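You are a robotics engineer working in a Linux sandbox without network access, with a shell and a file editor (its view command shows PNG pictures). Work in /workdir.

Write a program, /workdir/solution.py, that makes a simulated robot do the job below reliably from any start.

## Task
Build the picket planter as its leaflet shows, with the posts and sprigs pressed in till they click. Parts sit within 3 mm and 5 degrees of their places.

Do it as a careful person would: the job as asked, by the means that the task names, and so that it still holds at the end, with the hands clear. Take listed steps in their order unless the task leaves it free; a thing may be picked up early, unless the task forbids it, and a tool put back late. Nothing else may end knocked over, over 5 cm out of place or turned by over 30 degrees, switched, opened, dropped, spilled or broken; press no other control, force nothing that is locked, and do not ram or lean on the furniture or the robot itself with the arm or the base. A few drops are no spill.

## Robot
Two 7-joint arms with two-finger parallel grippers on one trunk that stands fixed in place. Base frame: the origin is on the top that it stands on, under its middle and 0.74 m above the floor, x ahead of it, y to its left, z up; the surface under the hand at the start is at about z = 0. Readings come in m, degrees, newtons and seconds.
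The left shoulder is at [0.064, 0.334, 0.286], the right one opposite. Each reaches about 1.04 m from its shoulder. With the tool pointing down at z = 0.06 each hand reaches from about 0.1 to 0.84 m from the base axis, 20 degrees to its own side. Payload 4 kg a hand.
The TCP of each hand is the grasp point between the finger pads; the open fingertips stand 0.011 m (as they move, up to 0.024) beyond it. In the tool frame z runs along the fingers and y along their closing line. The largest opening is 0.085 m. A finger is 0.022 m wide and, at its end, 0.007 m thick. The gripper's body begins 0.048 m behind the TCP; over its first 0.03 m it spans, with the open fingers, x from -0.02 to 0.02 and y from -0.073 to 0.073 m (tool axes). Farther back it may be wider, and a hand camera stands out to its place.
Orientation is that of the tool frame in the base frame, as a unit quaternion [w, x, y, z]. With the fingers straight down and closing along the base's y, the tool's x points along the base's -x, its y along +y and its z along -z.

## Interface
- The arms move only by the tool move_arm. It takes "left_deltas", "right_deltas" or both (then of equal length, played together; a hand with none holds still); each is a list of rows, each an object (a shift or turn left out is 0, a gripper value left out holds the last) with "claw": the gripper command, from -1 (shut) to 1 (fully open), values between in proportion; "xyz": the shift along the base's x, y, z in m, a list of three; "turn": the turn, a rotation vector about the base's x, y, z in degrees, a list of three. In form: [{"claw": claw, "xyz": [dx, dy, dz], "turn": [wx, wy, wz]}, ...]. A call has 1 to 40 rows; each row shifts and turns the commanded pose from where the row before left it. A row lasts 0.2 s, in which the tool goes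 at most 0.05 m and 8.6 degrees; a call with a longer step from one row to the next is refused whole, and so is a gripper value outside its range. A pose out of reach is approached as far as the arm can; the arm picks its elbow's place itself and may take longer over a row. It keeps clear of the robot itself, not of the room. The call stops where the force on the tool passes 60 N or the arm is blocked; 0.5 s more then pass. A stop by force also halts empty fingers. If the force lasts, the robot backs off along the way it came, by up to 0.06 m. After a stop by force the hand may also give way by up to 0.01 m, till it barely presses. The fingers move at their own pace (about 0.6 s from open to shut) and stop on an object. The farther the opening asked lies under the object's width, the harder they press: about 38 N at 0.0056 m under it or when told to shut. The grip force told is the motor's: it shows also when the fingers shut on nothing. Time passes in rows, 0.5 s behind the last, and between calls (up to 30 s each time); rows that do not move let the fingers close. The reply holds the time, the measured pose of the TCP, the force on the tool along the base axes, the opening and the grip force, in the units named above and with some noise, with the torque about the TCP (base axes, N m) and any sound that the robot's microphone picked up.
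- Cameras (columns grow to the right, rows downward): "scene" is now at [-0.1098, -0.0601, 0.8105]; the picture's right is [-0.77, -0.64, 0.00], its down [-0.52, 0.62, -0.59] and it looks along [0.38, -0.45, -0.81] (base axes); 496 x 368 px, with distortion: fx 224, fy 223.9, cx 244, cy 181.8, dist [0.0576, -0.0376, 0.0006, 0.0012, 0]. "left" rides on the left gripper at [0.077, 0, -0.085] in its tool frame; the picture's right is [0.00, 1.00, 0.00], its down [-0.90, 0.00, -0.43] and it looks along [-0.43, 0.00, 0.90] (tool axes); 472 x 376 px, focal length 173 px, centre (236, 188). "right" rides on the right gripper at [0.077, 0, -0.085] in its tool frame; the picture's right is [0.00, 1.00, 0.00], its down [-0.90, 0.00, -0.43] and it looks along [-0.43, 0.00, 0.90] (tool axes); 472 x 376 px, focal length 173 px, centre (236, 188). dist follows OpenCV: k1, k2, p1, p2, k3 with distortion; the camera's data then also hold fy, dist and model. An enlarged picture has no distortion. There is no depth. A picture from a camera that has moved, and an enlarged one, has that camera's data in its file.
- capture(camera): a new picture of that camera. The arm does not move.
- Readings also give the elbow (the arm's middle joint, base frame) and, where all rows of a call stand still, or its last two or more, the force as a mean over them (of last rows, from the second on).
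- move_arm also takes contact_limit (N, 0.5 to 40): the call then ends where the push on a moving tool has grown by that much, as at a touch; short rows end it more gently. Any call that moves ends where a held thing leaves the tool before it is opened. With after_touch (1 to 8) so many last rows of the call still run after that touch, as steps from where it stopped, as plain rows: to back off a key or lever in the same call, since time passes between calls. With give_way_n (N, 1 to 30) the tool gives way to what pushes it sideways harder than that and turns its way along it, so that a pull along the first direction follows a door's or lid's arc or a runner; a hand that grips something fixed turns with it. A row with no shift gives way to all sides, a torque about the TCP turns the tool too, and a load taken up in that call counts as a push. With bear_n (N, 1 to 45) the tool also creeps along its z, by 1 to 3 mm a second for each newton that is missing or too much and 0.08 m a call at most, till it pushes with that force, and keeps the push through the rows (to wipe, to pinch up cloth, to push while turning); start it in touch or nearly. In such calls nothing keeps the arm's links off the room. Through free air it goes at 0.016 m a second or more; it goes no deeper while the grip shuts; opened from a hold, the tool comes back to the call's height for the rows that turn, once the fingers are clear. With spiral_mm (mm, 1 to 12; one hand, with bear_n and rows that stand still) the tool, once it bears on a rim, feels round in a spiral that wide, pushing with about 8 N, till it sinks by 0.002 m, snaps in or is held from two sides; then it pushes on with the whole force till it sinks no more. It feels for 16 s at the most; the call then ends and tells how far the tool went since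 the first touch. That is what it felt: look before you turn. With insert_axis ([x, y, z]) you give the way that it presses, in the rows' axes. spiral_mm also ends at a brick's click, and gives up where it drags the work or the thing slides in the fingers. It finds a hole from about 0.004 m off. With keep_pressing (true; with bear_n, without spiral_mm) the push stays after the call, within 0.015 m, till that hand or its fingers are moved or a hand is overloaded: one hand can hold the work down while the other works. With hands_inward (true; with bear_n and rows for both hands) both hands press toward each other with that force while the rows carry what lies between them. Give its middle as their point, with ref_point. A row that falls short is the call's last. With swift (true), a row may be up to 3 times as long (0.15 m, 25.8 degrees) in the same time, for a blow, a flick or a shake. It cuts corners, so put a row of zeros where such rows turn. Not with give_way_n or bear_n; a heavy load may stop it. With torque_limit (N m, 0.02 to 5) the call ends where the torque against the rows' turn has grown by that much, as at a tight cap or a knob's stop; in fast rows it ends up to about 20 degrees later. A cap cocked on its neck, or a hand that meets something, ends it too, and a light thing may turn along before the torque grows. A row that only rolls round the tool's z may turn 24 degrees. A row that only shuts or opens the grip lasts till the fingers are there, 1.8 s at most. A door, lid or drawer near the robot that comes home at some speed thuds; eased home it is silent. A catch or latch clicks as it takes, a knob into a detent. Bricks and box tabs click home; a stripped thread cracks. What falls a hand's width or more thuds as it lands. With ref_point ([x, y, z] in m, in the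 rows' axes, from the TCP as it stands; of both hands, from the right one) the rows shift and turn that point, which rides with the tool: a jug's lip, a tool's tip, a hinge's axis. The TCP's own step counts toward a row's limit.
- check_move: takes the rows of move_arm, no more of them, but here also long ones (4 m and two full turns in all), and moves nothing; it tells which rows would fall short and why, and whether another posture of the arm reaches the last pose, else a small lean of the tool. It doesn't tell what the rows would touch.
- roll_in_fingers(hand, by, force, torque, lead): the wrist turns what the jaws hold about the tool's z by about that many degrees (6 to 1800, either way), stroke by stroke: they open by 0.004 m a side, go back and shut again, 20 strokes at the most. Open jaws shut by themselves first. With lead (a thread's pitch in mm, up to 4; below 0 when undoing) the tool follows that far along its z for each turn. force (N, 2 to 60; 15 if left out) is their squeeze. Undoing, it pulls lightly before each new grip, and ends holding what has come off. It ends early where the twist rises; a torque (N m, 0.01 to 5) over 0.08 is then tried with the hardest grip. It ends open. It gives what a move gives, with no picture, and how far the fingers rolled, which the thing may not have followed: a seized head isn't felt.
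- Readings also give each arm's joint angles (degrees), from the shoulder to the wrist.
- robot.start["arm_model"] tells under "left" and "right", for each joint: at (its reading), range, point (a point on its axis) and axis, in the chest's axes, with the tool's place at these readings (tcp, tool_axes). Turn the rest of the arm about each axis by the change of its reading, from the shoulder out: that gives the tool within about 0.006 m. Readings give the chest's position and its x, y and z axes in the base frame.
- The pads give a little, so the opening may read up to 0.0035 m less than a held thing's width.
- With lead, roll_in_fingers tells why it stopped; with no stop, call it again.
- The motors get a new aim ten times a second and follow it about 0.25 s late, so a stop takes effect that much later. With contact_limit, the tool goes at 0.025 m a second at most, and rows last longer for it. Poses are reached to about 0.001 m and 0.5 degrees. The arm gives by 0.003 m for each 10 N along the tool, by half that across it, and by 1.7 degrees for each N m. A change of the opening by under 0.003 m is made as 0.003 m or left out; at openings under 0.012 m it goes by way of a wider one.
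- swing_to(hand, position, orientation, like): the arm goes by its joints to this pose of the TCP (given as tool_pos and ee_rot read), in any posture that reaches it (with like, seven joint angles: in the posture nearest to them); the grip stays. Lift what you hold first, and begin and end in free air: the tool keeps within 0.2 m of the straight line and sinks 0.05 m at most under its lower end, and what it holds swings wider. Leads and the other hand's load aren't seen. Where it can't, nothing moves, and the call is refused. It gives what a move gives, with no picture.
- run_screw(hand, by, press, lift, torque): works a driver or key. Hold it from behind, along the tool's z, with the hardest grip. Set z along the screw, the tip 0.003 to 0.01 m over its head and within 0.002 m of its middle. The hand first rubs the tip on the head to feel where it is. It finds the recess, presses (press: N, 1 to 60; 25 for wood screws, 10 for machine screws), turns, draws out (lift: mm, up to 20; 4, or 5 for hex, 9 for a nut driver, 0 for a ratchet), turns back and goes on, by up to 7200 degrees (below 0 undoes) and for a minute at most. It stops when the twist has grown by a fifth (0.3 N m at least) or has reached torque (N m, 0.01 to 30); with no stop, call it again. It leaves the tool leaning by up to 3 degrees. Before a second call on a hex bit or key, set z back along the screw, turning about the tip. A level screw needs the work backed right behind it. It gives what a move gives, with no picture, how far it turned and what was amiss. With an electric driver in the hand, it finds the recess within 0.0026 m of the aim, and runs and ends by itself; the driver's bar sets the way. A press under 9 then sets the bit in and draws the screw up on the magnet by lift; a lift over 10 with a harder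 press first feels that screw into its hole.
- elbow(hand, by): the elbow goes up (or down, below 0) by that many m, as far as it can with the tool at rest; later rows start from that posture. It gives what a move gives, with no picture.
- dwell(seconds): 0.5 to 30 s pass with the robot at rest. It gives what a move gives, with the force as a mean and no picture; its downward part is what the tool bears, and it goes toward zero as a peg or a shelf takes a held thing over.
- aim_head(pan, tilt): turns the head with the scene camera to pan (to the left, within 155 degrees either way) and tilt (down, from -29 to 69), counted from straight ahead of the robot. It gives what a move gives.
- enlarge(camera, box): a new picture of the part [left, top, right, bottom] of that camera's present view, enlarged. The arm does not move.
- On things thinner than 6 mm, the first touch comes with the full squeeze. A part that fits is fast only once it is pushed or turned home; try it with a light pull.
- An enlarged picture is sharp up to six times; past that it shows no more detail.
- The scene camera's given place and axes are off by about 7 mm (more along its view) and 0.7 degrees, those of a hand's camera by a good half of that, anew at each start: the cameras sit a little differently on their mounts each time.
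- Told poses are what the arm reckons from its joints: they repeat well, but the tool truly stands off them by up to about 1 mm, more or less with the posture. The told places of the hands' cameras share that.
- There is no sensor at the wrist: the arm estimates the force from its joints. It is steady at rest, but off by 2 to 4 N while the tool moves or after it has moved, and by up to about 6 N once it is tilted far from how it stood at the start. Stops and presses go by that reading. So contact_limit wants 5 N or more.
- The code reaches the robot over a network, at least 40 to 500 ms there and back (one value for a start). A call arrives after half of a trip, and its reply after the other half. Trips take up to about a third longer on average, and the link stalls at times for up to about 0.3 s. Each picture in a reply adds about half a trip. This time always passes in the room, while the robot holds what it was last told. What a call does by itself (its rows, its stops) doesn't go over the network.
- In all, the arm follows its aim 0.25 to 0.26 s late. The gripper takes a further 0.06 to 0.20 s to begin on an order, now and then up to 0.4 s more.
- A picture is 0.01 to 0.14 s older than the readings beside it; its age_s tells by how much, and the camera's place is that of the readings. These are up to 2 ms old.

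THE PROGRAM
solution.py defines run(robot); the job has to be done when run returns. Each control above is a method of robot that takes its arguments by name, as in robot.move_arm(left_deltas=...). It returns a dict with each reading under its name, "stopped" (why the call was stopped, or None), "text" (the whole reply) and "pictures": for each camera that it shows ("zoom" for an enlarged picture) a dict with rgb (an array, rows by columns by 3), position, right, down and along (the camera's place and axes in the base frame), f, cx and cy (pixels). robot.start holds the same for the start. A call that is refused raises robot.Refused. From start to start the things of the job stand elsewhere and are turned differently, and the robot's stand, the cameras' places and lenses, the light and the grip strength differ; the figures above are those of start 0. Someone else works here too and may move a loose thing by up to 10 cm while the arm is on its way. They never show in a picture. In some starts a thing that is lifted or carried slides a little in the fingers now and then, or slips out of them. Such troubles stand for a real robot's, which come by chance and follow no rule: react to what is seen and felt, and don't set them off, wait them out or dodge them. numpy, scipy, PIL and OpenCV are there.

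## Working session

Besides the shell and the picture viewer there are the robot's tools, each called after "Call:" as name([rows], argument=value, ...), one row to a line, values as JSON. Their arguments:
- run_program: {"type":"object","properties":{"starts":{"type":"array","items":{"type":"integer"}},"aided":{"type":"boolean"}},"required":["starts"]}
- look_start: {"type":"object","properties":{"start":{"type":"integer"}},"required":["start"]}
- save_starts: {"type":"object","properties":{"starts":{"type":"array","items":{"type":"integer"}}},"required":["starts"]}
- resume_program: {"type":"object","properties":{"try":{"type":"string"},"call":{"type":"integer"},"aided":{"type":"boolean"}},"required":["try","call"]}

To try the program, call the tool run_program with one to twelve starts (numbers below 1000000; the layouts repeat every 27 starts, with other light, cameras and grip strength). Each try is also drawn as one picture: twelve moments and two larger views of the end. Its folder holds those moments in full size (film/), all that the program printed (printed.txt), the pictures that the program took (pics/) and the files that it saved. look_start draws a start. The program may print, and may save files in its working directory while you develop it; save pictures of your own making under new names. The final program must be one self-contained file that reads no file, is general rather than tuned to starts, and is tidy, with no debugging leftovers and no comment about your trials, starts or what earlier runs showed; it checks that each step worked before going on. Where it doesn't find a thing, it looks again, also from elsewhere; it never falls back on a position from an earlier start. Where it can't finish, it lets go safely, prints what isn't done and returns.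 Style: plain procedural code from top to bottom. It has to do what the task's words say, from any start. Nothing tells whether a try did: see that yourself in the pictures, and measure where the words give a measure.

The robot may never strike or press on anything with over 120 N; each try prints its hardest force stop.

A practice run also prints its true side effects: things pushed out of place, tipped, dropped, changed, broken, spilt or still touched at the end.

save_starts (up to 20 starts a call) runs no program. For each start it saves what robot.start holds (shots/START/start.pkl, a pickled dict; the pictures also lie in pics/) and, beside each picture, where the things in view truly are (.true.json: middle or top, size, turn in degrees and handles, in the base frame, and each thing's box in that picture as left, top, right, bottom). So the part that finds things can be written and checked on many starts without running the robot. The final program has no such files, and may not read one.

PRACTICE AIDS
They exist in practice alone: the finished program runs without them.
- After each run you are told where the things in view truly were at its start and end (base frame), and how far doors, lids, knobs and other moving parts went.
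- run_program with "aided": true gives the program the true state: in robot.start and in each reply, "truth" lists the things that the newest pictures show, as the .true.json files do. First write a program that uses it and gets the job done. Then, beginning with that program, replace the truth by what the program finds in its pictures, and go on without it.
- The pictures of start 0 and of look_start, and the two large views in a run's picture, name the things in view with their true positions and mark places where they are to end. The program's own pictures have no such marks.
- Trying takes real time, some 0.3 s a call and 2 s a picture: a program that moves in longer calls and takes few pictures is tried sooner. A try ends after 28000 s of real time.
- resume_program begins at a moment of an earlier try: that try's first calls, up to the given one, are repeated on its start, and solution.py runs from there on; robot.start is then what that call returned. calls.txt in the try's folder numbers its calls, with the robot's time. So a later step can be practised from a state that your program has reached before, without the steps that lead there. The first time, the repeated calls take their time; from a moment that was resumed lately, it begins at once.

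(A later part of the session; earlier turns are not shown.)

```bash
cd /workdir && cat parts/44_fit.py parts/46_shapes.py parts/50_room.py
```

```text
# ---------------------------------------------------------------- fitting shapes to pictures
# A shape has convex "pieces" (plane equations), sharp "edges" (points with their directions) and "turned" profiles.

DIRECTIONS = 8


def planes_of(corners):
    equations = ConvexHull(corners).equations
    return equations[np.unique(equations.round(6), axis=0, return_index=True)[1]]


def corners_of(low, high):
    return np.array(list(itertools.product(*zip(low, high))))


def line_points(start, end, spacing=0.001):
    count = max(1, int(np.linalg.norm(np.subtract(end, start)) / spacing))
    shares = (np.arange(count)[:, None] + 0.5) / count
    return np.hstack([start + shares * np.subtract(end, start), np.tile(unit(np.subtract(end, start)), (count, 1))])


def circle_points(centre, radius, count=24):
    angles = np.arange(count) * 2 * np.pi / count
    out = np.column_stack([np.cos(angles), np.sin(angles), 0 * angles])
    return np.hstack([centre + radius * out, np.cross(Z, out)])


def depth_in(points, pieces):
    """How deep the points lie in the nearest piece; below zero outside all of them."""
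    return np.max([-(points @ planes[:, :3].T + planes[:, 3]).max(-1) for planes in pieces], 0)


def faceted_shape(corner_sets, marks=()):
    """A shape made of convex pieces, with the creases of their union and any further marks as its edges."""
    pieces, edges = [planes_of(corners) for corners in corner_sets], []
    for corners, planes in zip(corner_sets, pieces):
        on_plane = np.abs(corners @ planes[:, :3].T + planes[:, 3]) < 1e-6
        for a, b in itertools.combinations(range(len(corners)), 2):
            if (on_plane[a] & on_plane[b]).sum() >= 2:
                edges.append(line_points(corners[a], corners[b]))
    edges = np.vstack(edges)
    across = unit(np.cross(edges[:, 3:], [0.31, 0.53, 0.79]))
    angles = np.arange(16)[:, None, None] * np.pi / 8
    around = edges[:, :3] + 2e-4 * (np.cos(angles) * across + np.sin(angles) * np.cross(edges[:, 3:], across))
    filled = (depth_in(around, pieces) > -1e-7).sum(0)
    return {"pieces": pieces, "edges": np.vstack([edges[(filled != 8) & (filled < 16)], *marks]), "turned": []}


def limb_points(profile, eye):
    """Where a turned surface (rows of radius and height) ends against its background, as seen from the eye."""
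    angles = np.arange(72)[:, None] * np.pi / 36
    slope = unit(np.gradient(profile, axis=0))
    flat = np.ones_like(angles)
    points = np.stack([profile[:, 0] * np.cos(angles), profile[:, 0] * np.sin(angles), profile[:, 1] * flat], -1)
    normals = np.stack([slope[:, 1] * np.cos(angles), slope[:, 1] * np.sin(angles), -slope[:, 0] * flat], -1)
    skin = np.concatenate([points, normals, ((points - eye) * normals).sum(-1, keepdims=True)], -1)
    limbs = []
    for a, b in ((skin, np.roll(skin, 1, 0)), (skin[:, 1:], skin[:, :-1])):
        crossing = a[..., 6] * b[..., 6] < 0
        a, b = a[crossing], b[crossing]
        limbs.append(a + (b - a) * (a[:, 6] / (a[:, 6] - b[:, 6]))[:, None])
    limbs = np.vstack(limbs)
    return np.hstack([limbs[:, :3], unit(np.cross(limbs[:, 3:6], limbs[:, :3] - eye))])


def hidden_by(points, eye, pieces):
    """Whether any of the convex pieces lies between the points and the eye."""
    hidden = np.zeros(len(points), bool)
    for planes in pieces:
        height, rate = points @ planes[:, :3].T + planes[:, 3] + 1e-4, (eye - points) @ planes[:, :3].T
        crossing = -height / np.where(np.abs(rate) < 1e-12, 1e-12, rate)
        enter, leave = np.where(rate < 0, crossing, 0).max(1), np.where(rate >= 0, crossing, 1).min(1)
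        hidden |= np.maximum(enter, 0) < np.minimum(leave, 1)
    return hidden


def placed_pieces(frame, pieces):
    return [planes @ inverse(frame) for planes in pieces]


def visible_edges(shape, frame, view, hiders=(), spacing=4):
    """The shape's edge points (in its own frame) that the view shows, thinned out evenly."""
    eye = carry(inverse(frame), view["frame"][:3, 3])
    edges = np.vstack([shape["edges"]] + [limb_points(profile, eye) for profile in shape["turned"]])
    edges = edges[np.abs((unit(edges[:, :3] - eye) * edges[:, 3:]).sum(1)) < 0.985]
    edges = edges[lookup(view, carry(frame, edges[:, :3]))[2]]
    edges = edges[~hidden_by(edges[:, :3], eye, shape["pieces"])]
    edges = edges[~hidden_by(carry(frame, edges[:, :3]), view["frame"][:3, 3], list(hiders) + view.get("hiders", []))]
    pixels, normals = edge_pixels(view, frame, edges)
    cells = np.column_stack([pixels // spacing, direction_bins(normals) // 2])
    return edges[np.unique(cells, axis=0, return_index=True)[1]]


def edge_pixels(view, frames, edges):
    """Pixel places and normals of edge points, for one frame or a stack of them."""
    seen = inverse(view["frame"]) @ frames
    rot = np.swapaxes(seen[..., :3, :3], -1, -2)
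    points, ways = edges[:, :3] @ rot + seen[..., None, :3, 3], edges[:, 3:] @ rot
    flat = points[..., :2] / np.maximum(points[..., 2:], 1e-3)
    along = unit(ways[..., :2] - flat * ways[..., 2:])
    return view["f"] * flat + [view["cx"], view["cy"]], along[..., ::-1] * [1, -1]


def direction_bins(normals):
    return np.round(np.arctan2(normals[..., 1], normals[..., 0]) * DIRECTIONS / np.pi).astype(int) % DIRECTIONS


def find_edges(view):
    """Adds to a view its colour slopes and, for each direction, the distance to the nearest edge that runs so."""
    if "slopes" in view:
        return
    image = cv2.GaussianBlur(np.sqrt(view["rgb"].astype(np.float32) + 8) * 20, (0, 0), 1.0)
    gx, gy = cv2.Sobel(image, -1, 1, 0, scale=1 / 8), cv2.Sobel(image, -1, 0, 1, scale=1 / 8)
    tensor = cv2.GaussianBlur(np.dstack([(gx * gx).mean(2), (gx * gy).mean(2), (gy * gy).mean(2)]), (0, 0), 0.6)
    xx, xy, yy = np.moveaxis(tensor, -1, 0)
    strength, angle = np.sqrt(np.hypot(xx - yy, 2 * xy)), 0.5 * np.arctan2(2 * xy, xx - yy)
    pixels = np.dstack(np.meshgrid(np.arange(image.shape[1]), np.arange(image.shape[0])))
    normals = np.dstack([np.cos(angle), np.sin(angle)])
    view["faint"] = max(1.6, 3.0 * float(np.median(strength)))
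    crest = strength > np.maximum(np.maximum(sample(strength, pixels + normals), sample(strength, pixels - normals)), view["faint"])
    view["slopes"], view["edge_distance"] = (gx, gy), np.stack([
        cv2.distanceTransform(np.uint8(~(crest & (np.abs(np.sin(angle - k * np.pi / DIRECTIONS)) < 0.3))), cv2.DIST_L2, 3)
        for k in range(DIRECTIONS)])


def edge_scores(view, frames, edges, slack):
    """For each frame, how many of the edge points lie within about `slack` (m) of a like edge in the picture."""
    pixels, normals = edge_pixels(view, frames, edges)
    inside = in_picture(view, pixels, 0)
    columns, rows = np.moveaxis(np.where(inside[..., None], pixels + 0.5, 0).astype(int), -1, 0)
    distance = view["edge_distance"][direction_bins(normals), rows, columns]
    depth = np.linalg.norm(carry(frames[0], edges[:, :3].mean(0)) - view["frame"][:3, 3])
    return np.where(inside, np.exp(-0.5 * (distance / max(0.9, slack * view["f"] / depth)) ** 2), 0.2).sum(-1)


def match_edges(view, frame, edges, reach):
    """Looks across each edge for its like in the picture: gives the pixels, the normals and which were found."""
    pixels, normals = edge_pixels(view, frame, edges)
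    steps = np.arange(-np.ceil(reach) - 1, np.ceil(reach) + 2)
    spots = pixels[:, None, None] + steps[:, None, None] * normals[:, None, None] \
        + np.array([-1.5, 0, 1.5])[:, None] * (normals[:, ::-1] * [1, -1])[:, None, None]
    gx, gy = (sample(slope, spots).mean(2) for slope in view["slopes"])
    across = np.sqrt(((gx * normals[:, :1, None] + gy * normals[:, 1:, None]) ** 2).mean(-1))
    total = np.sqrt((gx ** 2 + gy ** 2).mean(-1))
    before, here, after = across[:, :-2], across[:, 1:-1], across[:, 2:]
    crest = (here > before) & (here >= after) & (here > 0.8 * view["faint"]) & (here > 0.88 * total[:, 1:-1])
    offsets = steps[1:-1] + 0.5 * (before - after) / np.minimum(before + after - 2 * here, -1e-6)
    worth = crest * np.sqrt(np.minimum(here, 12)) * np.exp(-(np.where(crest, offsets, 0) / reach) ** 2)
    best = np.arange(len(edges)), worth.argmax(1)
    found = worth[best] > 0
    return pixels + np.where(found, offsets[best], 0)[:, None] * normals, normals, found


def polish(shape, frame, views, spread, basis, step, hiders):
    """Pulls the shape's edges onto the pictures' edges; gives the step from the frame and the share of edges that fit."""
    for reach in (4, 3, 2, 1.5, 1.5):
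        frames = varied(basis, frame, step + np.vstack([np.zeros(6), 1e-5 * np.eye(6)]))
        if reach in (4, 2):
            edge_sets = [visible_edges(shape, frames[0], view, hiders) for view in views]
        rows, misses, total = [np.empty((0, 6))], [np.empty(0)], sum(len(edges) for edges in edge_sets)
        for view, edges in zip(views, edge_sets):
            if len(edges):
                targets, normals, found = match_edges(view, frames[0], edges, reach)
                miss = ((edge_pixels(view, frames, edges)[0] - targets) * normals).sum(-1)[:, found]
                rows.append((miss[1:] - miss[0]).T / 1e-5)
                misses.append(miss[0])
        rows, misses = np.vstack(rows) * spread, np.concatenate(misses)
        change = np.zeros(6)
        for _ in range(4):
            weighted = rows.T * (0.15 / (1 + ((misses + rows @ change) / (0.3 * reach)) ** 2))
            change = -np.linalg.solve(weighted @ rows + np.eye(6), weighted @ misses + step / spread)
        step = step + change * spread
    return step, (np.abs(misses + rows @ change) < 1.0).sum() / max(total, 30)


def fit_shape(shape, frame, views, spread, basis=None, hiders=(), tries=1500):
    """The pose near `frame` at which the shape best fits the views, and the share of its edges that fit there.

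    `spread` bounds the search: three shifts (mm) and three turns (degrees) in the basis, by default the frame itself."""
    basis = frame if basis is None else basis
    spread = in_steps(spread)
    rng = np.random.default_rng(1)
    for view in views:
        find_edges(view)
    seen = [(view, visible_edges(shape, frame, view, hiders, 7)) for view in views]
    seen = [(view, edges[rng.permutation(len(edges))[:160]]) for view, edges in seen if len(edges)]
    if not seen:
        return frame, 0.0
    lever = np.linalg.norm(carry(inverse(basis) @ frame, seen[0][1][:, :3]), axis=1).mean()
    scale = spread * [1, 1, 1, lever, lever, lever]
    slack = max(scale.max() / 6, 0.0006)
    steps = np.vstack([np.zeros(6), rng.uniform(-1, 1, (tries, 6)) * spread])
    for shrink, kept in ((1, 40), (0.6, 20), (0.35, 10), (0.2, 4)):
        frames = varied(basis, frame, steps)
        order = np.argsort(-sum(edge_scores(view, frames, edges, slack * shrink) for view, edges in seen))
        best = []
        for k in order[:30 * kept]:
            if len(best) < kept and all(np.abs((steps[k] - other) / spread * scale).max() > max(slack * shrink, 0.001) for other in best):
                best.append(steps[k])
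        jitter = np.minimum(slack * shrink / scale, 0.4) * spread
        steps = np.vstack([best, np.repeat(best, 700 // len(best), 0) + rng.normal(size=(700 // len(best) * len(best), 6)) * jitter])
        steps = np.clip(steps, -1.2 * spread, 1.2 * spread)
    step, share = max((polish(shape, frame, views, spread, basis, step, hiders) for step in best), key=lambda fit: fit[1])
    return varied(basis, frame, step[None])[0], share



# ---------------------------------------------------------------- the kit
# Each part's frame has its origin at the foot and z along its length; the base's x runs through two ring holes.

PLATE_TOP, FOAM_TOP, CORNER, RING = 0.019, 0.052, 0.072, 0.054
HOLES = [np.zeros(3)] + [RING * turn(Z, a) @ X for a in range(0, 360, 60)]
POST_PEG, SPRIG_PEG = 0.014, 0.021
SPRIG_LEAVES = {"tall": 0.107, "blossom": 0.079, "short": 0.069}
HEAD = 0.076


def square(half, z, x=0.0, y=0.0):
    return np.array([(x + a * half, y + b * half, z) for a, b in ((-1, -1), (1, -1), (1, 1), (-1, 1))])


def outline(corners):
    return np.vstack([line_points(a, b) for a, b in zip(corners, np.roll(corners, 1, 0))])


def base_shape():
    marks = [circle_points(hole + FOAM_TOP * Z, 0.0047) for hole in HOLES]
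    marks += [outline(square(0.005, PLATE_TOP, x, y)) for x, y, _ in square(CORNER, 0)]
    return faceted_shape([corners_of((-0.084, -0.084, 0), (0.084, 0.084, PLATE_TOP)),
                          corners_of((-0.062, -0.062, PLATE_TOP), (0.062, 0.062, FOAM_TOP))], marks)


def post_shape():
    rib = np.vstack([corners_of((0.00315, 0.00315, POST_PEG), (0.009, 0.009, 0.093)), square(0.00177, 0.097, 0.00723, 0.00723)])
    core = np.vstack([square(0.0045, POST_PEG), square(0.0045, 0.097), [[0, 0, 0.103]]])
    peg = np.vstack([square(0.003, 0), square(0.0047, 0.002), square(0.0047, POST_PEG)])
    return faceted_shape([core, peg] + [rib @ turn(Z, a) for a in range(0, 360, 90)])


def panel_shape():
    pieces = [corners_of((-length, -thickness, low), (length, thickness, high))
              for low, high in ((0.003, 0.0204), (0.051, 0.0685)) for length, thickness in ((0.062, 0.004), (0.0665, 0.0023))]
    for x in (-0.04, 0, 0.04):
        pieces.append(np.vstack([corners_of((x - 0.0125, -0.0023, 0), (x + 0.0125, 0.0023, 0.0865)),
                                 [[x, -0.0023, 0.098], [x, 0.0023, 0.098]]]))
    return faceted_shape(pieces)


def drum(rows, sides=10):
    return np.vstack([circle_points(z * Z, radius, sides)[:, :3] for radius, z in rows])


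def sprig_shape(kind):
    leaves, head = SPRIG_LEAVES[kind], SPRIG_LEAVES[kind] + HEAD
    stem = [(0.0011, 0), (0.0026, 0.003), (0.0026, SPRIG_PEG), (0.0068, SPRIG_PEG), (0.0068, 0.0255), (0.0032, 0.0305), (0.0028, leaves)]
    turned_rows = [line_points((*a, 0), (*b, 0), 0.0006)[:, :2] for a, b in zip(stem, stem[1:]) if a[1] != b[1]]
    if kind == "blossom":
        crown = line_points((0.0035, head - 0.013, 0), (0.0095, head - 0.006, 0), 0.0006)[:, :2]
        crown = np.vstack([crown, line_points((0.0095, head - 0.006, 0), (0.0145, head + 0.01, 0), 0.0006)[:, :2]])
    else:
        angles = np.radians(np.arange(-78, 90, 3))
        crown = np.column_stack([0.0158 * np.cos(angles), head + 0.014 * np.sin(angles)])
    rings = [circle_points(z * Z, radius, 36) for radius, z in (stem[0], stem[3])]
    solid = [stem[:3], stem[3:6], stem[5:], [(0.003, leaves), (0.017, leaves + 0.022), (0.021, leaves + 0.055)], crown[::4]]
    return {"pieces": [planes_of(drum(np.multiply(rows, [0.92, 1]))) for rows in solid], "edges": np.vstack(rings),
            "turned": turned_rows + [crown]}


def along_z(heights, radius=0.0):
    """Points on the z axis at these heights, or four around it at each."""
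    return np.array([turn(Z, a) @ [radius, 0, z] for z in heights for a in range(0, 360 if radius else 1, 90)])


def sprig_model(kind):
    leaves, head = SPRIG_LEAVES[kind], SPRIG_LEAVES[kind] + HEAD
    samples = [samples_of(STEM, 1.2, along_z(np.linspace(0.004, leaves - 0.005, 12))),
               samples_of(STEM, 0.3, along_z([0.024], 0.0035)), samples_of(NO_STEM, 0.15, along_z([-0.007, -0.012])),
               samples_of(LEAF, 0.6, along_z(leaves + np.array([0.01, 0.02, 0.03]))),
               samples_of(LEAF, 0.6, along_z(leaves + np.array([0.028, 0.043]), 0.011)),
               samples_of(WHITE if kind == "blossom" else FRUIT, 1.2, np.vstack([along_z([head + 0.002], 0.009), along_z([head + 0.008])]))]
    balls = [ball_row(0.004 * Z, leaves * Z, 0.0045, 11), ball_row(0.024 * Z, 0.024 * Z, 0.007, 1)] \
        + [ball_row((leaves + z) * Z, (leaves + z) * Z, r, 1) for z, r in ((0.014, 0.012), (0.031, 0.02), (0.047, 0.024), (HEAD, 0.016))]
    balls = np.vstack(balls)
    solids = [rod(0.002 * Z, leaves * Z, 0.003)] + [box(pose(b[:3]), (0, 0, 0), b[3]) for b in balls[-5:]]
    return {"shape": sprig_shape(kind), "samples": np.vstack(samples), "balls": balls, "solids": solids,
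            "turns": range(0, 360, 15), "middle": (leaves + 0.035) * Z}


def post_model():
    return {"shape": post_shape(), "samples": samples_of(WHITE, 1, along_z(np.linspace(0.03, 0.095, 5), 0.004)),
            "balls": np.vstack([ball_row(0.024 * Z, 0.092 * Z, 0.0115, 7), ball_row(0.005 * Z, 0.01 * Z, 0.005, 2)]),
            "solids": [slab((-0.009, -0.009, POST_PEG), (0.009, 0.009, 0.1)), rod(0.005 * Z, 0.1 * Z, 0.004)],
            "turns": range(0, 360, 90), "middle": 0.055 * Z}


def panel_model():
    spots = [(x, 0, z) for x in (-0.04, 0, 0.04) for z in (0.035, 0.06, 0.08, 0.092)] + [(x, 0, 0.06) for x in (-0.06, -0.02, 0.02, 0.06)]
    balls = [ball_row((-0.06, 0, z), (0.06, 0, z), 0.007, 7) for z in (0.007, 0.033, 0.061)] + [ball_row((-0.042, 0, 0.088), (0.042, 0, 0.088), 0.009, 5)]
    return {"shape": panel_shape(), "samples": samples_of(WHITE, 1, spots), "balls": np.vstack(balls),
            "solids": [slab((-0.0665, -0.004, 0), (0.0665, 0.004, 0.0685)), slab((-0.0525, -0.0023, 0), (0.0525, 0.0023, 0.095))],
            "turns": (0, 180), "middle": 0.05 * Z}


def base_model():
    foam = np.vstack([square(half, FOAM_TOP) @ turn(Z, a) for half, a in ((0.018, 0), (0.056, 0), (0.022, 45))])
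    rim = np.vstack([outline(square(0.079, PLATE_TOP))[::26, :3]])
    return {"shape": base_shape(), "samples": np.vstack([samples_of(FOAM, 1, foam), samples_of(WHITE, 1, rim)]),
            "solids": [slab((-0.084, -0.084, 0), (0.084, 0.084, PLATE_TOP)), slab((-0.062, -0.062, 0), (0.062, 0.062, FOAM_TOP))]}


def rack_model():
    board = [(x, y, 0.004) for x in (-0.078, -0.025, 0.025, 0.075, 0.12) for y in (-0.076, 0.076)]
    return {"shape": faceted_shape([corners_of((-0.125, -0.082, 0), (0.125, 0.082, 0.004)), corners_of((-0.125, -0.082, 0), (-0.085, 0.082, 0.02))]),
            "samples": samples_of(WOOD, 3, board + [(x, 0, 0.004) for x in (-0.025, 0.025, 0.075)]),
            "solids": [slab((-0.125, -0.082, 0), (0.125, 0.082, 0.004)), slab((-0.125, -0.082, 0), (-0.085, 0.082, 0.02))]
            + [slab((x - 0.014, -0.06, 0), (x + 0.014, 0.06, 0.018)) for x in (-0.05, 0, 0.05, 0.1)]}


def holder_model():
    holes = np.array([(0.035 * k, 0.035 - 0.07 * (k % 2), 0.028) for k in range(-3, 4)])
    low, high = (-0.125, -0.06, 0), (0.125, 0.06, 0.028)
    return {"shape": faceted_shape([corners_of(low, high)], [circle_points(hole, 0.0042) for hole in holes]), "solids": [slab(low, high)],
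            "samples": np.vstack([samples_of(HOLLOW, 1, holes), samples_of(WOOD, 0.4, holes * [1, -1, 1])])}


def leaflet_model():
    face = [(z * 0.36, y, z) for z in (0.004, 0.012) for y in np.linspace(-0.2, 0.2, 9)]
    sides = [(z * 0.36, y, z) for z in (0.01, 0.03, 0.05) for y in (-0.205, 0.205)]
    table = [(x, y, 0) for x in (-0.004, -0.015) for y in np.linspace(-0.2, 0.2, 9)] + [(0.01, y, 0) for y in (-0.23, -0.216, 0.216, 0.23)]
    return {"samples": np.vstack([samples_of(WHITE, 1, face + sides), samples_of(WOOD, 1, table)]),
            "solids": [box(turned(Y, 19) @ pose((0.05, 0, 0.155)), (0.052, 0.215, 0.16)), slab((0.1, -0.215, 0), (0.3, 0.215, 0.29))]}


SLOTS = [("post", pose((-0.105, y, 0.006))) for y in (-0.063, -0.021, 0.021, 0.063)] \
    + [("panel", pose((x, 0, 0.004), turn(Z, 90))) for x in (-0.05, 0, 0.05, 0.1)]
PLACES = [("post", pose(corner)) for corner in square(CORNER, PLATE_TOP - POST_PEG)] \
    + [("panel", turned(Z, a) @ pose((0, CORNER, PLATE_TOP))) for a in range(0, 360, 90)] \
    + [(kind, pose(HOLES[k] + (FOAM_TOP - SPRIG_PEG) * Z)) for kind, holes in (("tall", [0]), ("blossom", [1, 4]), ("short", [2, 3, 5, 6])) for k in holes]
MODELS = {"base": base_model(), "rack": rack_model(), "holder": holder_model(), "leaflet": leaflet_model(),
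          "post": post_model(), "panel": panel_model(), **{kind: sprig_model(kind) for kind in SPRIG_LEAVES}}

# ---------------------------------------------------------------- the room

POLE = [rod((0.0, 0, 0.06), (-0.14, 0, 0.78), 0.028), rod((-0.125, -0.02, 0.81), (-0.125, -0.02, 0.81), 0.11),
        slab((-0.08, -0.03, 0), (0.088, 0.03, 0.068)), rod((0, 0, 0), (0, 0, 0.01), 0.048)]
PARKED = {"left": np.array([0.0, -28, 0, 75, 0, 85, 100]), "right": np.array([0.0, -28, 0, 75, 0, 85, -100])}


def table_grid(xs, ys, height=0.0):
    return np.stack([*np.meshgrid(xs, ys, indexing="ij"), np.full((len(xs), len(ys)), height)], -1)


def is_wood(rgb):
    red, green, _ = tints(rgb)
    return (red > 0.11) & (red < 0.6) & (green > 0.17) & (red + green > 0.38)


def table_edge(view):
    """The y of the table's right edge, beside which the wall stands."""
    xs, ys = np.arange(-0.1, 0.72, 0.005), np.arange(0.0, -1.3, -0.005)
    wood = ndimage.binary_opening(is_wood(sample(view["rgb"], project(view, table_grid(xs, ys)))), np.ones((3, 3)))
    columns = np.flatnonzero(wood.sum(0) > 8)
    return ys[columns.max()] if len(columns) > 30 else None


def obstacles(job, spared=None):
    """Everything but the arms, what they hold and the spared part."""
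    solids = [slab((-1, -2, -1), (2, 2, 0)), slab((-2, -3, -1), (2, job["edge"] - 0.012, 2)), slab((job["far"] + 0.012, -2, -1), (2, 2, 2))] + POLE
    if job["leaflet"] is None:
        return solids + [slab((-0.1, -2, 0), (2, 2, 0.225)), slab((0.57, -2, 0), (2, 2, 0.3))]
    solids += [slab((0.05, job["border"], 0), (2, 2, 0.11)), slab((0.05, job["border"] + 0.12, 0), (2, 2, 0.18)),
               box(pose((0.52, job["leaflet"][1, 3] + 1.3, 0), turn(Y, 19)) @ pose((0.1, 0, 0.16)), (0.1, 1, 0.2))]
    for name in ("base", "rack", "holder", "leaflet"):
        if job[name] is not None:
            solids += placed_solids(job[name], MODELS[name]["solids"])
    for part in job["loose"] + built_parts(job):
        if part is not spared:
            solids += placed_solids(part["frame"], MODELS[part["kind"]]["solids"])
    return solids


def built_parts(job):
    return [{"kind": PLACES[k][0], "frame": job["base"] @ PLACES[k][1]} for k in job["built"]]


def park(job, hand):
    if np.abs(joint_angles(job, hand) - PARKED[hand])[:6].max() > 5:
        swing(job, hand, [np.append(PARKED[hand][:6], np.clip(joint_angles(job, hand)[6], -150, 150))])
```

```bash
cd /workdir && cat parts/52_find.py parts/60_plan.py
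```

```text
def work_grid(job, step, height):
    return table_grid(np.arange(-0.1, 0.66, step), np.arange(job["edge"] - 0.02, job["edge"] + 0.82, step), height)


def best_frames(views, frames, samples, count):
    scores = np.concatenate([colour_scores(views, chunk, samples) for chunk in np.array_split(frames, len(frames) // 2000 + 1)])
    return frames[np.argsort(-scores)[:count]]


def flat_frames(places, yaws):
    return np.array([pose(place, rot) for rot in spin_matrices(Z, np.radians(yaws)) for place in places])


def find_base(job, views):
    """The base's frame, or None."""
    grid, base = work_grid(job, 0.005, FOAM_TOP), MODELS["base"]
    foam = ndimage.uniform_filter(colour_votes(views, grid, FOAM), 21)
    fits = []
    for place in peaks(grid, foam, 0.4, 0.1, 2):
        frame = best_frames(views, flat_frames([place * [1, 1, 0]], range(0, 90, 5)), base["samples"], 1)[0]
        frame, _ = climb(lambda frames: colour_scores(views, frames, base["samples"]), frame, (20, 20, 0, 0, 0, 12))
        near = sorted(views, key=lambda view: -colour_scores([view], frame, base["samples"]))[:3]
        fits += [fit_shape(base["shape"], frame @ turned(Z, a), near, (8, 8, 3, 0, 0, 4)) for a in (0, 90)]
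    frame, share = max(fits, key=lambda fit: fit[1], default=(None, 0))
    return levelled(frame) if share > 0.25 else None


def levelled(frame, height=0.0):
    return pose([*frame[:2, 3], height], turn(Z, heading(frame[:3, 0])))


def pose_error(frame, other):
    """Shift (m) and turn (rad) from one frame to another, in the first one's axes."""
    between = inverse(frame) @ other
    return np.concatenate([between[:3, 3], Rotation.from_matrix(between[:3, :3]).as_rotvec()])


def calibrate(job, views):
    """Works out from views of the base how the hands' cameras truly sit, and where the base is."""
    sightings = []
    for view in views:
        frame, _ = fit_shape(MODELS["base"]["shape"], job["base"], [view], (14, 14, 14, 1, 1, 3))
        frame, share = fit_shape(MODELS["base"]["shape"], frame, [view], (3, 3, 3, 1.5, 1.5, 1), tries=100)
        if share > 0.5:
            sightings.append((view, inverse(view["frame"]) @ frame))

    def unpack(values):
        mounts = {hand: nudged(np.eye(4), values[3 + 6 * k:9 + 6 * k]) for k, hand in enumerate(HANDS)}
        return nudged(job["base"], np.array([values[0], values[1], 0, 0, 0, values[2]])), mounts

    def misses(values):
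        base, mounts = unpack(values)
        errors = [pose_error(base, view["told"] @ mounts[view["camera"]] @ seen) / in_steps((0.5, 0.5, 0.5, 0.2, 0.2, 0.15))
                  for view, seen in sightings]
        return np.concatenate(errors + [values[3:] / np.tile(in_steps((3, 3, 3, 0.4, 0.4, 0.4)), 2)])

    solution = least_squares(misses, np.zeros(15), x_scale=1e-3)
    job["base"], mounts = unpack(solution.x)
    job["mount_error"].update(mounts)
    return sightings, solution.fun


def find_table(job, views):
    """The table's right and far edges; a wall stands just beyond each."""
    xs, ys = np.arange(0.0, 0.9, 0.002), np.arange(job["edge"] - 0.1, job["edge"] + 0.35, 0.002)
    wood = ndimage.binary_opening(colour_votes(views, table_grid(xs, ys), WOOD) > 0.7, np.ones((5, 5)))
    return ys[wood.sum(0) > 25].min(), xs[wood.sum(1) > 25].max()


def best_fit(views, frames, samples, spread, starts=4):
    """The best of these frames by colour, refined, and its score."""
    return max((climb(lambda tried: colour_scores(views, tried, samples), frame, spread) for frame in best_frames(views, frames, samples, starts)),
               key=lambda fit: fit[1])


def find_leaflet(job, views):
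    places = table_grid(np.arange(0.45, job["far"], 0.01), job["edge"] + np.arange(0.2, 0.7, 0.02)).reshape(-1, 3)
    frame, score = best_fit(views, flat_frames(places, range(-16, 17, 4)), MODELS["leaflet"]["samples"], (8, 20, 0, 0, 0, 3), 2)
    return frame if score > 0.6 else None


def find_holder(job, views):
    grid, holder = work_grid(job, 0.002, 0.028), MODELS["holder"]
    holes = peaks(grid, colour_votes(views, grid, HOLLOW) * ndimage.uniform_filter(colour_votes(views, grid, WOOD), 15) ** 3, 0.25, 0.02, 14)
    if not holes:
        return None
    frames = np.concatenate([flat_frames(holes, range(0, 360, 2)) @ pose(-hole) for hole in holder["samples"][:7, :3]])
    frame, share = max((fit_shape(holder["shape"], frame, views, (4, 4, 0, 0, 0, 2), tries=200) for frame in best_frames(views, frames, holder["samples"], 6)),
                       key=lambda fit: fit[1])
    return frame if share > 0.3 else None


def placed_samples(frame, samples):
    return np.column_stack([carry(frame, samples[:, :3]), samples[:, 3:]])


def find_rack(job, views, slots):
    """The rack's frame, found by the parts in these of its slots, or None."""
    samples = np.vstack([MODELS["rack"]["samples"]] + [placed_samples(slot, MODELS[kind]["samples"])[::2] * [1, 1, 1, 1, 2] for kind, slot in slots])
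    grid = work_grid(job, 0.003, 0.07)
    white = colour_votes(views, grid, WHITE) ** 2
    slender = (white - ndimage.grey_opening(white, 12)) * (np.linalg.norm(grid - job["base"][:3, 3], axis=-1) > 0.14)
    around = table_grid(np.arange(-0.07, 0.071, 0.01), np.arange(-0.07, 0.071, 0.01)).reshape(-1, 3)
    places = peaks(grid, ndimage.uniform_filter(slender, 55), 0, 0.15, 2)
    frames = np.concatenate([flat_frames(around + place * [1, 1, 0], range(0, 360, 6)) for place in places])
    frame, score = best_fit(views, frames, samples, (10, 10, 0, 0, 0, 6), 8)
    return frame if score > 0.65 else None


def sunk(kind, frames):
    """How far a part would reach below the table top in each of these frames."""
    balls = place_balls(frames, MODELS[kind]["balls"])
    return np.maximum(0, (0.7 * balls[..., 3] - balls[..., 2]).max(-1))


def without(views, kind, frame):
    """The views with this part blanked out."""
    balls = place_balls(frame, MODELS[kind]["balls"] * [1, 1, 1, 1.1])
    for view in views:
        colour_masks(view)
    return [dict(view, free_range=np.where(free_range(view, balls) < 9, 0, view["free_range"])) for view in views]


def lying_score(views, kind, frames):
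    return colour_scores(views, frames, MODELS[kind]["samples"]) - 25 * sunk(kind, frames)


def lying_sprig(views, kind, place):
    """The best frame by colour for a sprig that lies with its leaves near this place."""
    middle = MODELS[kind]["middle"]
    ways = [turn(Z, a) @ turn(Y, tilt) for tilt in (70, 82, 91, 103) for a in range(0, 360, 7)]
    frames = np.array([pose(place, way) @ pose(shift * Z - middle) for way in ways for shift in (-0.012, 0, 0.012)])
    frame = frames[lying_score(views, kind, frames).argmax()]
    for spread in ((12, 12, 10, 10, 10, 0), (4, 4, 4, 3, 3, 0)):
        frame, _ = climb(lambda tried: lying_score(views, kind, tried), frame, spread, middle, 120)
    return frame


def standing_score(views, kind, frame):
    """How well the views show a sprig standing there; from above, its stem is hidden."""
    head = SPRIG_LEAVES[kind] + HEAD
    crown = samples_of(WHITE, 1, along_z([head + 0.008], 0.0125)) if kind == "blossom" else samples_of(FRUIT, 1, along_z([head], 0.009))
    leaves = samples_of(LEAF, 1, along_z(SPRIG_LEAVES[kind] + np.array([0.025, 0.04]), 0.014))
    return min(colour_scores(views, frame, crown), colour_scores(views, frame, leaves) + 0.25)


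def leafy_places(job, views, count):
    grid = np.stack([work_grid(job, 0.006, height) for height in np.arange(0.02, 0.085, 0.008)], 2)
    leafy = ndimage.uniform_filter(colour_votes(views, grid, LEAF), (4, 4, 1)) - grid[..., 2]
    places, leafy = grid[leafy > 0.45], leafy[leafy > 0.45]
    outside = gaps(np.column_stack([places, 0 * leafy]), placed_solids(job["leaflet"], MODELS["leaflet"]["solids"])) > 0
    return peaks(places[outside], leafy[outside], 0.45, 0.028, count)


def find_sprigs(job, views, wanted):
    """The sprigs of the wanted kinds that the views show, as (kind, frame)."""
    found, wanted = [], list(wanted)
    holes = [] if job["holder"] is None else carry(job["holder"], MODELS["holder"]["samples"][:7, :3])
    guesses = [(kind, pose(hole - SPRIG_PEG * Z)) for hole in holes for kind in set(wanted)]
    while guesses and wanted:
        kind, frame = max((guess for guess in guesses if guess[0] in wanted), key=lambda guess: standing_score(views, *guess))
        if standing_score(views, kind, frame) < 0.66:
            break
        found.append((kind, frame))
        wanted.remove(kind)
        views = without(views, kind, frame)
    lying, left_over = [], views
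    for _ in range(3):
        if len(lying) == len(wanted):
            break
        guesses = [(kind, lying_sprig(left_over, kind, place)) for place in leafy_places(job, left_over, 2 * (len(wanted) - len(lying)))
                   for kind in set(wanted)]
        for least in (0.8, 0.7, 0.6, 0.5):
            count = len(lying)
            while True:
                heads = [kind == "blossom" for kind, _ in lying]
                open_guesses = [guess for guess in guesses if heads.count(guess[0] == "blossom") < sum((kind == "blossom") == (guess[0] == "blossom") for kind in wanted)]
                best = max(open_guesses, key=lambda guess: lying_score(left_over, *guess), default=None)
                if best is None or lying_score(left_over, *best) < least:
                    break
                lying.append(best)
                left_over = without(left_over, *best)
            if len(lying) > count:
                break
    return found + sort_by_length(views, lying, wanted)


def fit_sprig(views, kind, frame, spread=(5, 5, 5, 2, 2, 0)):
    return fit_shape(MODELS[kind]["shape"], frame, views, spread, frame @ pose(MODELS[kind]["middle"]), tries=500)


def as_other_kind(kind, frame, other):
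    return frame @ pose((SPRIG_LEAVES[kind] - SPRIG_LEAVES[other]) * Z)


def sort_by_length(views, sprigs, wanted):
    """Fits the sprigs' outlines, and tells the tall one from the short ones."""
    fits = []
    for kind, frame in sprigs:
        fits.append({})
        for other in ["blossom"] if kind == "blossom" else sorted(set(wanted) - {"blossom"}):
            start, _ = climb(lambda tried: lying_score(views, other, tried), as_other_kind(kind, frame, other), (4, 4, 4, 4, 4, 0), MODELS[other]["middle"])
            fitted, share = fit_sprig(views, other, start)
            fits[-1][other] = fitted, share + lying_score(views, other, fitted)
    leads = [fit["tall"][1] - fit.get("short", (0, 0))[1] if "tall" in fit else -9 for fit in fits]
    all_there = sum("tall" in fit for fit in fits) > wanted.count("short")
    tall = int(np.argmax(leads)) if fits and (max(leads) > 0 or all_there) else None
    kinds = ["tall" if k == tall else "blossom" if "blossom" in fit else "short" for k, fit in enumerate(fits)]
    return [(kind, fit[kind][0]) for kind, fit in zip(kinds, fits)]


# ---------------------------------------------------------------- planning grasps
# A grasp holds the tool's pose in the part's frame. Only "final" grasps can put a part into the planter.

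def grasp_at(pinch, rot, width, depth, cost, zone, final=False, margin=0.012):
    """Fingers that close to `width` round the pinch point, their tips `depth` beyond it."""
    tool = pose(np.subtract(pinch, (fingertip(width) - depth) * rot[:, 2]), rot)
    return {"tool": tool, "pinch": np.array(pinch), "width": width, "open": width + margin, "cost": cost, "zone": zone, "final": final}


def leaning(lean, sideways=0):
    """The tool's axes when it points at the part's foot, leaning about its closing line."""
    return turn(Y, lean) @ DOWN @ turn(X, sideways)


def lean_cost(lean):
    return (lean / 45) ** 2 + 0.4 * (lean > 0)


def sprig_grasps(kind):
    head, width, depth = SPRIG_LEAVES[kind] + HEAD, 0.031, 0.007
    if kind == "blossom":
        head, width, depth = head + 0.005, 0.029, 0.009
    grasps = []
    for lean, sideways in [(a, 0) for a in range(-120, 121, 12)] + [(a, b) for a in range(-36, 1, 12) for b in (-12, 12)]:
        rot, sine, final = leaning(lean, sideways), np.sin(np.radians(lean)), -48 <= lean <= 0
        cost = 0.7 * lean_cost(lean) + abs(sideways) / 30 if final else 0.2
        grasps.append(grasp_at(head * Z + 0.004 * sine * rot[:, 0], rot, width, depth + 0.003 * abs(sine), cost, "top", final, 0.014))
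    for height in sorted({0.048, SPRIG_LEAVES[kind] - 0.021}):
        for lean in (75, 90, 105, 120, 135, 150):
            grasps += [grasp_at(height * Z, leaning(side * lean), 0.006, 0.008, abs(lean - 95) / 150, "low", margin=0.02) for side in (-1, 1)]
    return grasps


def post_grasps():
    grasps = [grasp_at(0.085 * Z, leaning(lean), 0.018, 0.016, lean_cost(lean), "top", True, 0.01) for lean in range(-40, 31, 10)]
    for lean in (60, 75, 90, 105, 120):
        grasps += [grasp_at(height * Z, leaning(side * angle), 0.018, 0.007, abs(lean - 90) / 100, zone)
                   for side in (-1, 1) for height, zone, angle in ((0.082, "top", lean - 15), (0.03, "low", lean + 15))]
    return grasps


def panel_grasps():
    grasps = [grasp_at((x * np.sign(lean), 0, 0.061), leaning(lean), 0.008, 0.011, lean_cost(lean) + 8 * x, "top", True, 0.012)
              for lean in range(-40, 31, 10) for x in ((0, 0.02, 0.036) if abs(lean) > 15 else (0,))]
    grasps += [grasp_at((0, 0, 0.012), leaning(lean), 0.008, 0.01, 0.1, "low") for lean in (150, 180, 210)]
    for lean in (-25, -12, 0, 12, 25):
        for roll in (0, 180):
            rot = turn(X, lean) @ np.column_stack([Z, X, Y]) @ turn(Z, roll)
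            grasps += [grasp_at((0, 0, height), rot, 0.025, 0.0022 - abs(lean) / 9000, 0.1 + abs(lean) / 25, "flat", margin=0.007) for height in (0.036, 0.082)]
    return grasps


def hand_balls(width):
    return np.vstack([WRIST_BALLS, finger_balls(width)])


def clear_of_part(kind, grasp):
    """Whether the open hand stays off the part; the panel's solids don't show the gaps between its pickets."""
    return grasp["zone"] == "flat" or gaps(place_balls(grasp["tool"], hand_balls(grasp["open"])), MODELS[kind]["solids"]).min() > 0.001


GRASPS = {kind: [grasp for grasp in grasps if clear_of_part(kind, grasp)] for kind, grasps in
          {"post": post_grasps(), "panel": panel_grasps(), **{kind: sprig_grasps(kind) for kind in SPRIG_LEAVES}}.items()}


def backed(tool, distance):
    return shifted(tool, -distance * tool[:3, 2])


def turns_of(kind):
    return np.array([turned(Z, angle) for angle in MODELS[kind]["turns"]])


def parked_solids(job, hand):
    return arm_solids(job["arms"][hand], PARKED[hand], rough_finger_balls(FULL_OPENING))


def best_option(job, hand, tools, width, way_of, solids, costs=0.0, least_gap=0.001):
    """Among the tool poses, the cheapest at which the fingers have room and the arm can go the way that belongs to it."""
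    arm = job["arms"][hand]
    span = np.linalg.norm(tools[:, :3, 3] - 0.3095 * tools[:, :3, 2] - arm["points"][1], axis=1)
    stations = np.stack([tools @ pose(-back * Z) for back in (0, 0.015, 0.04)], 1)
    room = gaps(place_balls(stations, hand_balls(width)), solids + column(arm), 0.01).min((1, 2))
    costs = costs + 0.7 * (1 - room / 0.01) ** 2 + 0.2 * np.abs(span - 0.47) / 0.25
    best = None
    for k in [k for k in np.argsort(costs) if room[k] > least_gap and 0.23 < span[k] < 0.74][:8]:
        if best is not None and costs[k] > best["cost"] - 0.15:
            break
        way = way_of(tools[k])
        joints, merit = rate_postures(arm, way, solids + parked_solids(job, OTHER[hand]))
        if len(joints) and (best is None or costs[k] + 0.8 * (1 - merit[0]) < best["cost"]):
            best = {"hand": hand, "tool": tools[k], "way": way, "cost": costs[k] + 0.8 * (1 - merit[0]), "turn": k}
    return best


def is_upright(part):
    return part["frame"][2, 2] > 0.95


def lift_for(part):
    return 0.11 if part["kind"] in ("post", "panel") else 0.06 if is_upright(part) else 0.09


def pick_option(job, hand, part, grasp, solids):
    tools = part["frame"] @ turns_of(part["kind"]) @ grasp["tool"]
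    option = best_option(job, hand, tools, grasp["open"], lambda tool: [backed(tool, 0.07), tool, shifted(tool, lift_for(part) * Z)],
                         solids, 2.5 * tools[:, 2, 1] ** 2)
    return option and dict(option, grasp=grasp)


def hover_shift(job, place):
    """From a part's place to where it is held while the camera looks."""
    kind, frame = PLACES[place]
    if kind in ("post", "panel"):
        return (0.06 if kind == "post" else 0.108) * Z
    return 0.1 * Z + 0.35 * job["base"][:3, :3] @ (frame[:3, 3] * [1, 1, 0])


def place_option(job, hand, place, grasp, solids, grip=None):
    kind, frame = PLACES[place]
    tools = job["base"] @ frame @ turns_of(kind) @ (grasp["tool"] if grip is None else inverse(grip))
    option = best_option(job, hand, tools, grasp["open"] - 0.005,
                         lambda tool: [shifted(tool, hover_shift(job, place)), shifted(tool, -0.008 * Z), backed(tool, 0.05)], solids)
    return option and dict(option, grasp=grasp)


def hand_gaps(kind, tool, width, grasp):
    """For each turn of the part, the room between a hand that holds it and one that comes for the grasp."""
    holder = place_balls(tool, hand_balls(width + 0.012))
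    comer = place_balls(np.stack([turns_of(kind) @ backed(grasp["tool"], back) for back in (0, 0.03)], 1), hand_balls(grasp["open"]))
    comer = comer.reshape(len(comer), -1, 4)
    return np.array([(cdist(balls[:, :3], holder[:, :3]) - balls[:, 3:] - holder[:, 3]).min() for balls in comer])


def can_pass(kind, held, grasp):
    return held["zone"] != grasp["zone"] and hand_gaps(kind, held["tool"], held["width"], grasp).max() > 0.006


def passes_between(kind, start, end):
    """The hands and grasps by which a part gets from one option's hold to another's; None if there is no such chain."""
    if start["hand"] != end["hand"]:
        return [end] if can_pass(kind, start["grasp"], end["grasp"]) else None
    if start["grasp"] is end["grasp"]:
        return []
    for middle in sorted(GRASPS[kind], key=lambda grasp: grasp["cost"]):
        if can_pass(kind, start["grasp"], middle) and can_pass(kind, middle, end["grasp"]):
            return [{"hand": OTHER[start["hand"]], "grasp": middle}, end]
    return None


def best_route(kind, starts, ends):
    """The cheapest way from one of the holds in `starts` to one in `ends`, as (cost, start, passes, end), or None."""
    routes = []
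    for start, end in itertools.product(starts, ends):
        same_hand, same_grasp = start["hand"] == end["hand"], start["grasp"] is end["grasp"]
        extra = 0 if same_hand and same_grasp else (1.8 if same_hand else 1.1) + min(start["grasp"]["cost"], 0.25)
        routes.append((start["cost"] + end["cost"] + end["grasp"]["cost"] + extra, start, end))
    for cost, start, end in sorted(routes, key=lambda route: route[0])[:60]:
        passes = passes_between(kind, start, end)
        if passes is not None:
            return cost, start, passes, end
    return None


def pick_options(job, part):
    solids = obstacles(job, part)
    grasps = [grasp for grasp in GRASPS[part["kind"]] if grasp["zone"] == "top" or not is_upright(part)]
    return [option for hand in HANDS for grasp in grasps if (option := pick_option(job, hand, part, grasp, solids))]


def place_options(job, place, spared=None):
    solids = obstacles(job, spared)
    grasps = [grasp for grasp in GRASPS[PLACES[place][0]] if grasp["final"]]
    return [option for hand in HANDS for grasp in grasps if (option := place_option(job, hand, place, grasp, solids))]


def plan_pass(job, giver, grasp):
    """A meeting in free air at which the other hand can take the held part with this grasp: the postures of both arms."""
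    taker, held, rng = OTHER[giver], job["held"][giver], job["rng"]
    room = hand_gaps(held["kind"], inverse(held["grip"]), held["grasp"]["width"], grasp)
    turns = turns_of(held["kind"])[room > min(0.02, room.max() - 0.002)]
    count = 6000
    frames = np.tile(np.eye(4), (count, 1, 1))
    frames[:, :3, :3] = Rotation.random(count, rng).as_matrix()
    middle = np.clip(job["edge"] + 0.35, -0.22, 0)
    places = rng.uniform((0.3, middle - 0.08, 0.22), (0.45, middle + 0.08, 0.4), (count, 3))
    frames[:, :3, 3] = places - frames[:, :3, :3] @ MODELS[held["kind"]]["middle"]
    tools = {giver: frames @ inverse(held["grip"]), taker: frames @ turns[rng.integers(len(turns), size=count)] @ grasp["tool"]}
    wrists = {hand: tool[:, :3, 3] - 0.33 * tool[:, :3, 2] for hand, tool in tools.items()}
    costs = places[:, 2] + np.maximum(0, 0.4 - (wrists["left"] - wrists["right"])[:, 1]) * 3
    for hand, wrist in wrists.items():
        span = np.linalg.norm(wrist - job["arms"][hand]["points"][1], axis=1)
        costs += (np.maximum(0, np.abs(span - 0.46) - 0.1) + np.maximum(0, 0.33 - wrist[:, 2]) + np.maximum(0, job["edge"] + 0.12 - wrist[:, 1])) * 6
    costs += np.degrees(Rotation.from_matrix(tools[giver][:, :3, :3] @ tool_pose(job, giver)[:3, :3].T).magnitude()) / 900
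    solids, meetings = obstacles(job), []
    for k in np.argsort(costs)[:80]:
        give, take = tools[giver][k], tools[taker][k]
        give_joints, give_merit = rate_postures(job["arms"][giver], [give, backed(give, 0.07)], solids + parked_solids(job, taker), carried_balls(job, giver))
        if len(give_joints):
            best = np.argmin(np.abs(give_joints - joint_angles(job, giver)).sum(1) / 1500 - give_merit)
            giving = arm_solids(job["arms"][giver], give_joints[best], rough_finger_balls(held["grasp"]["open"]))
            take_joints, take_merit = rate_postures(job["arms"][taker], [backed(take, 0.07), take], solids + giving)
            if len(take_joints):
                meetings.append((costs[k] - give_merit[best] - take_merit[0], give_joints[best], inverse(frames[k]) @ take))
        if len(meetings) == 8:
            break
    if not meetings:
        raise Trouble(f"the hands found no place to pass the {held['kind']}")
    return min(meetings, key=lambda meeting: meeting[0])[1:]
```

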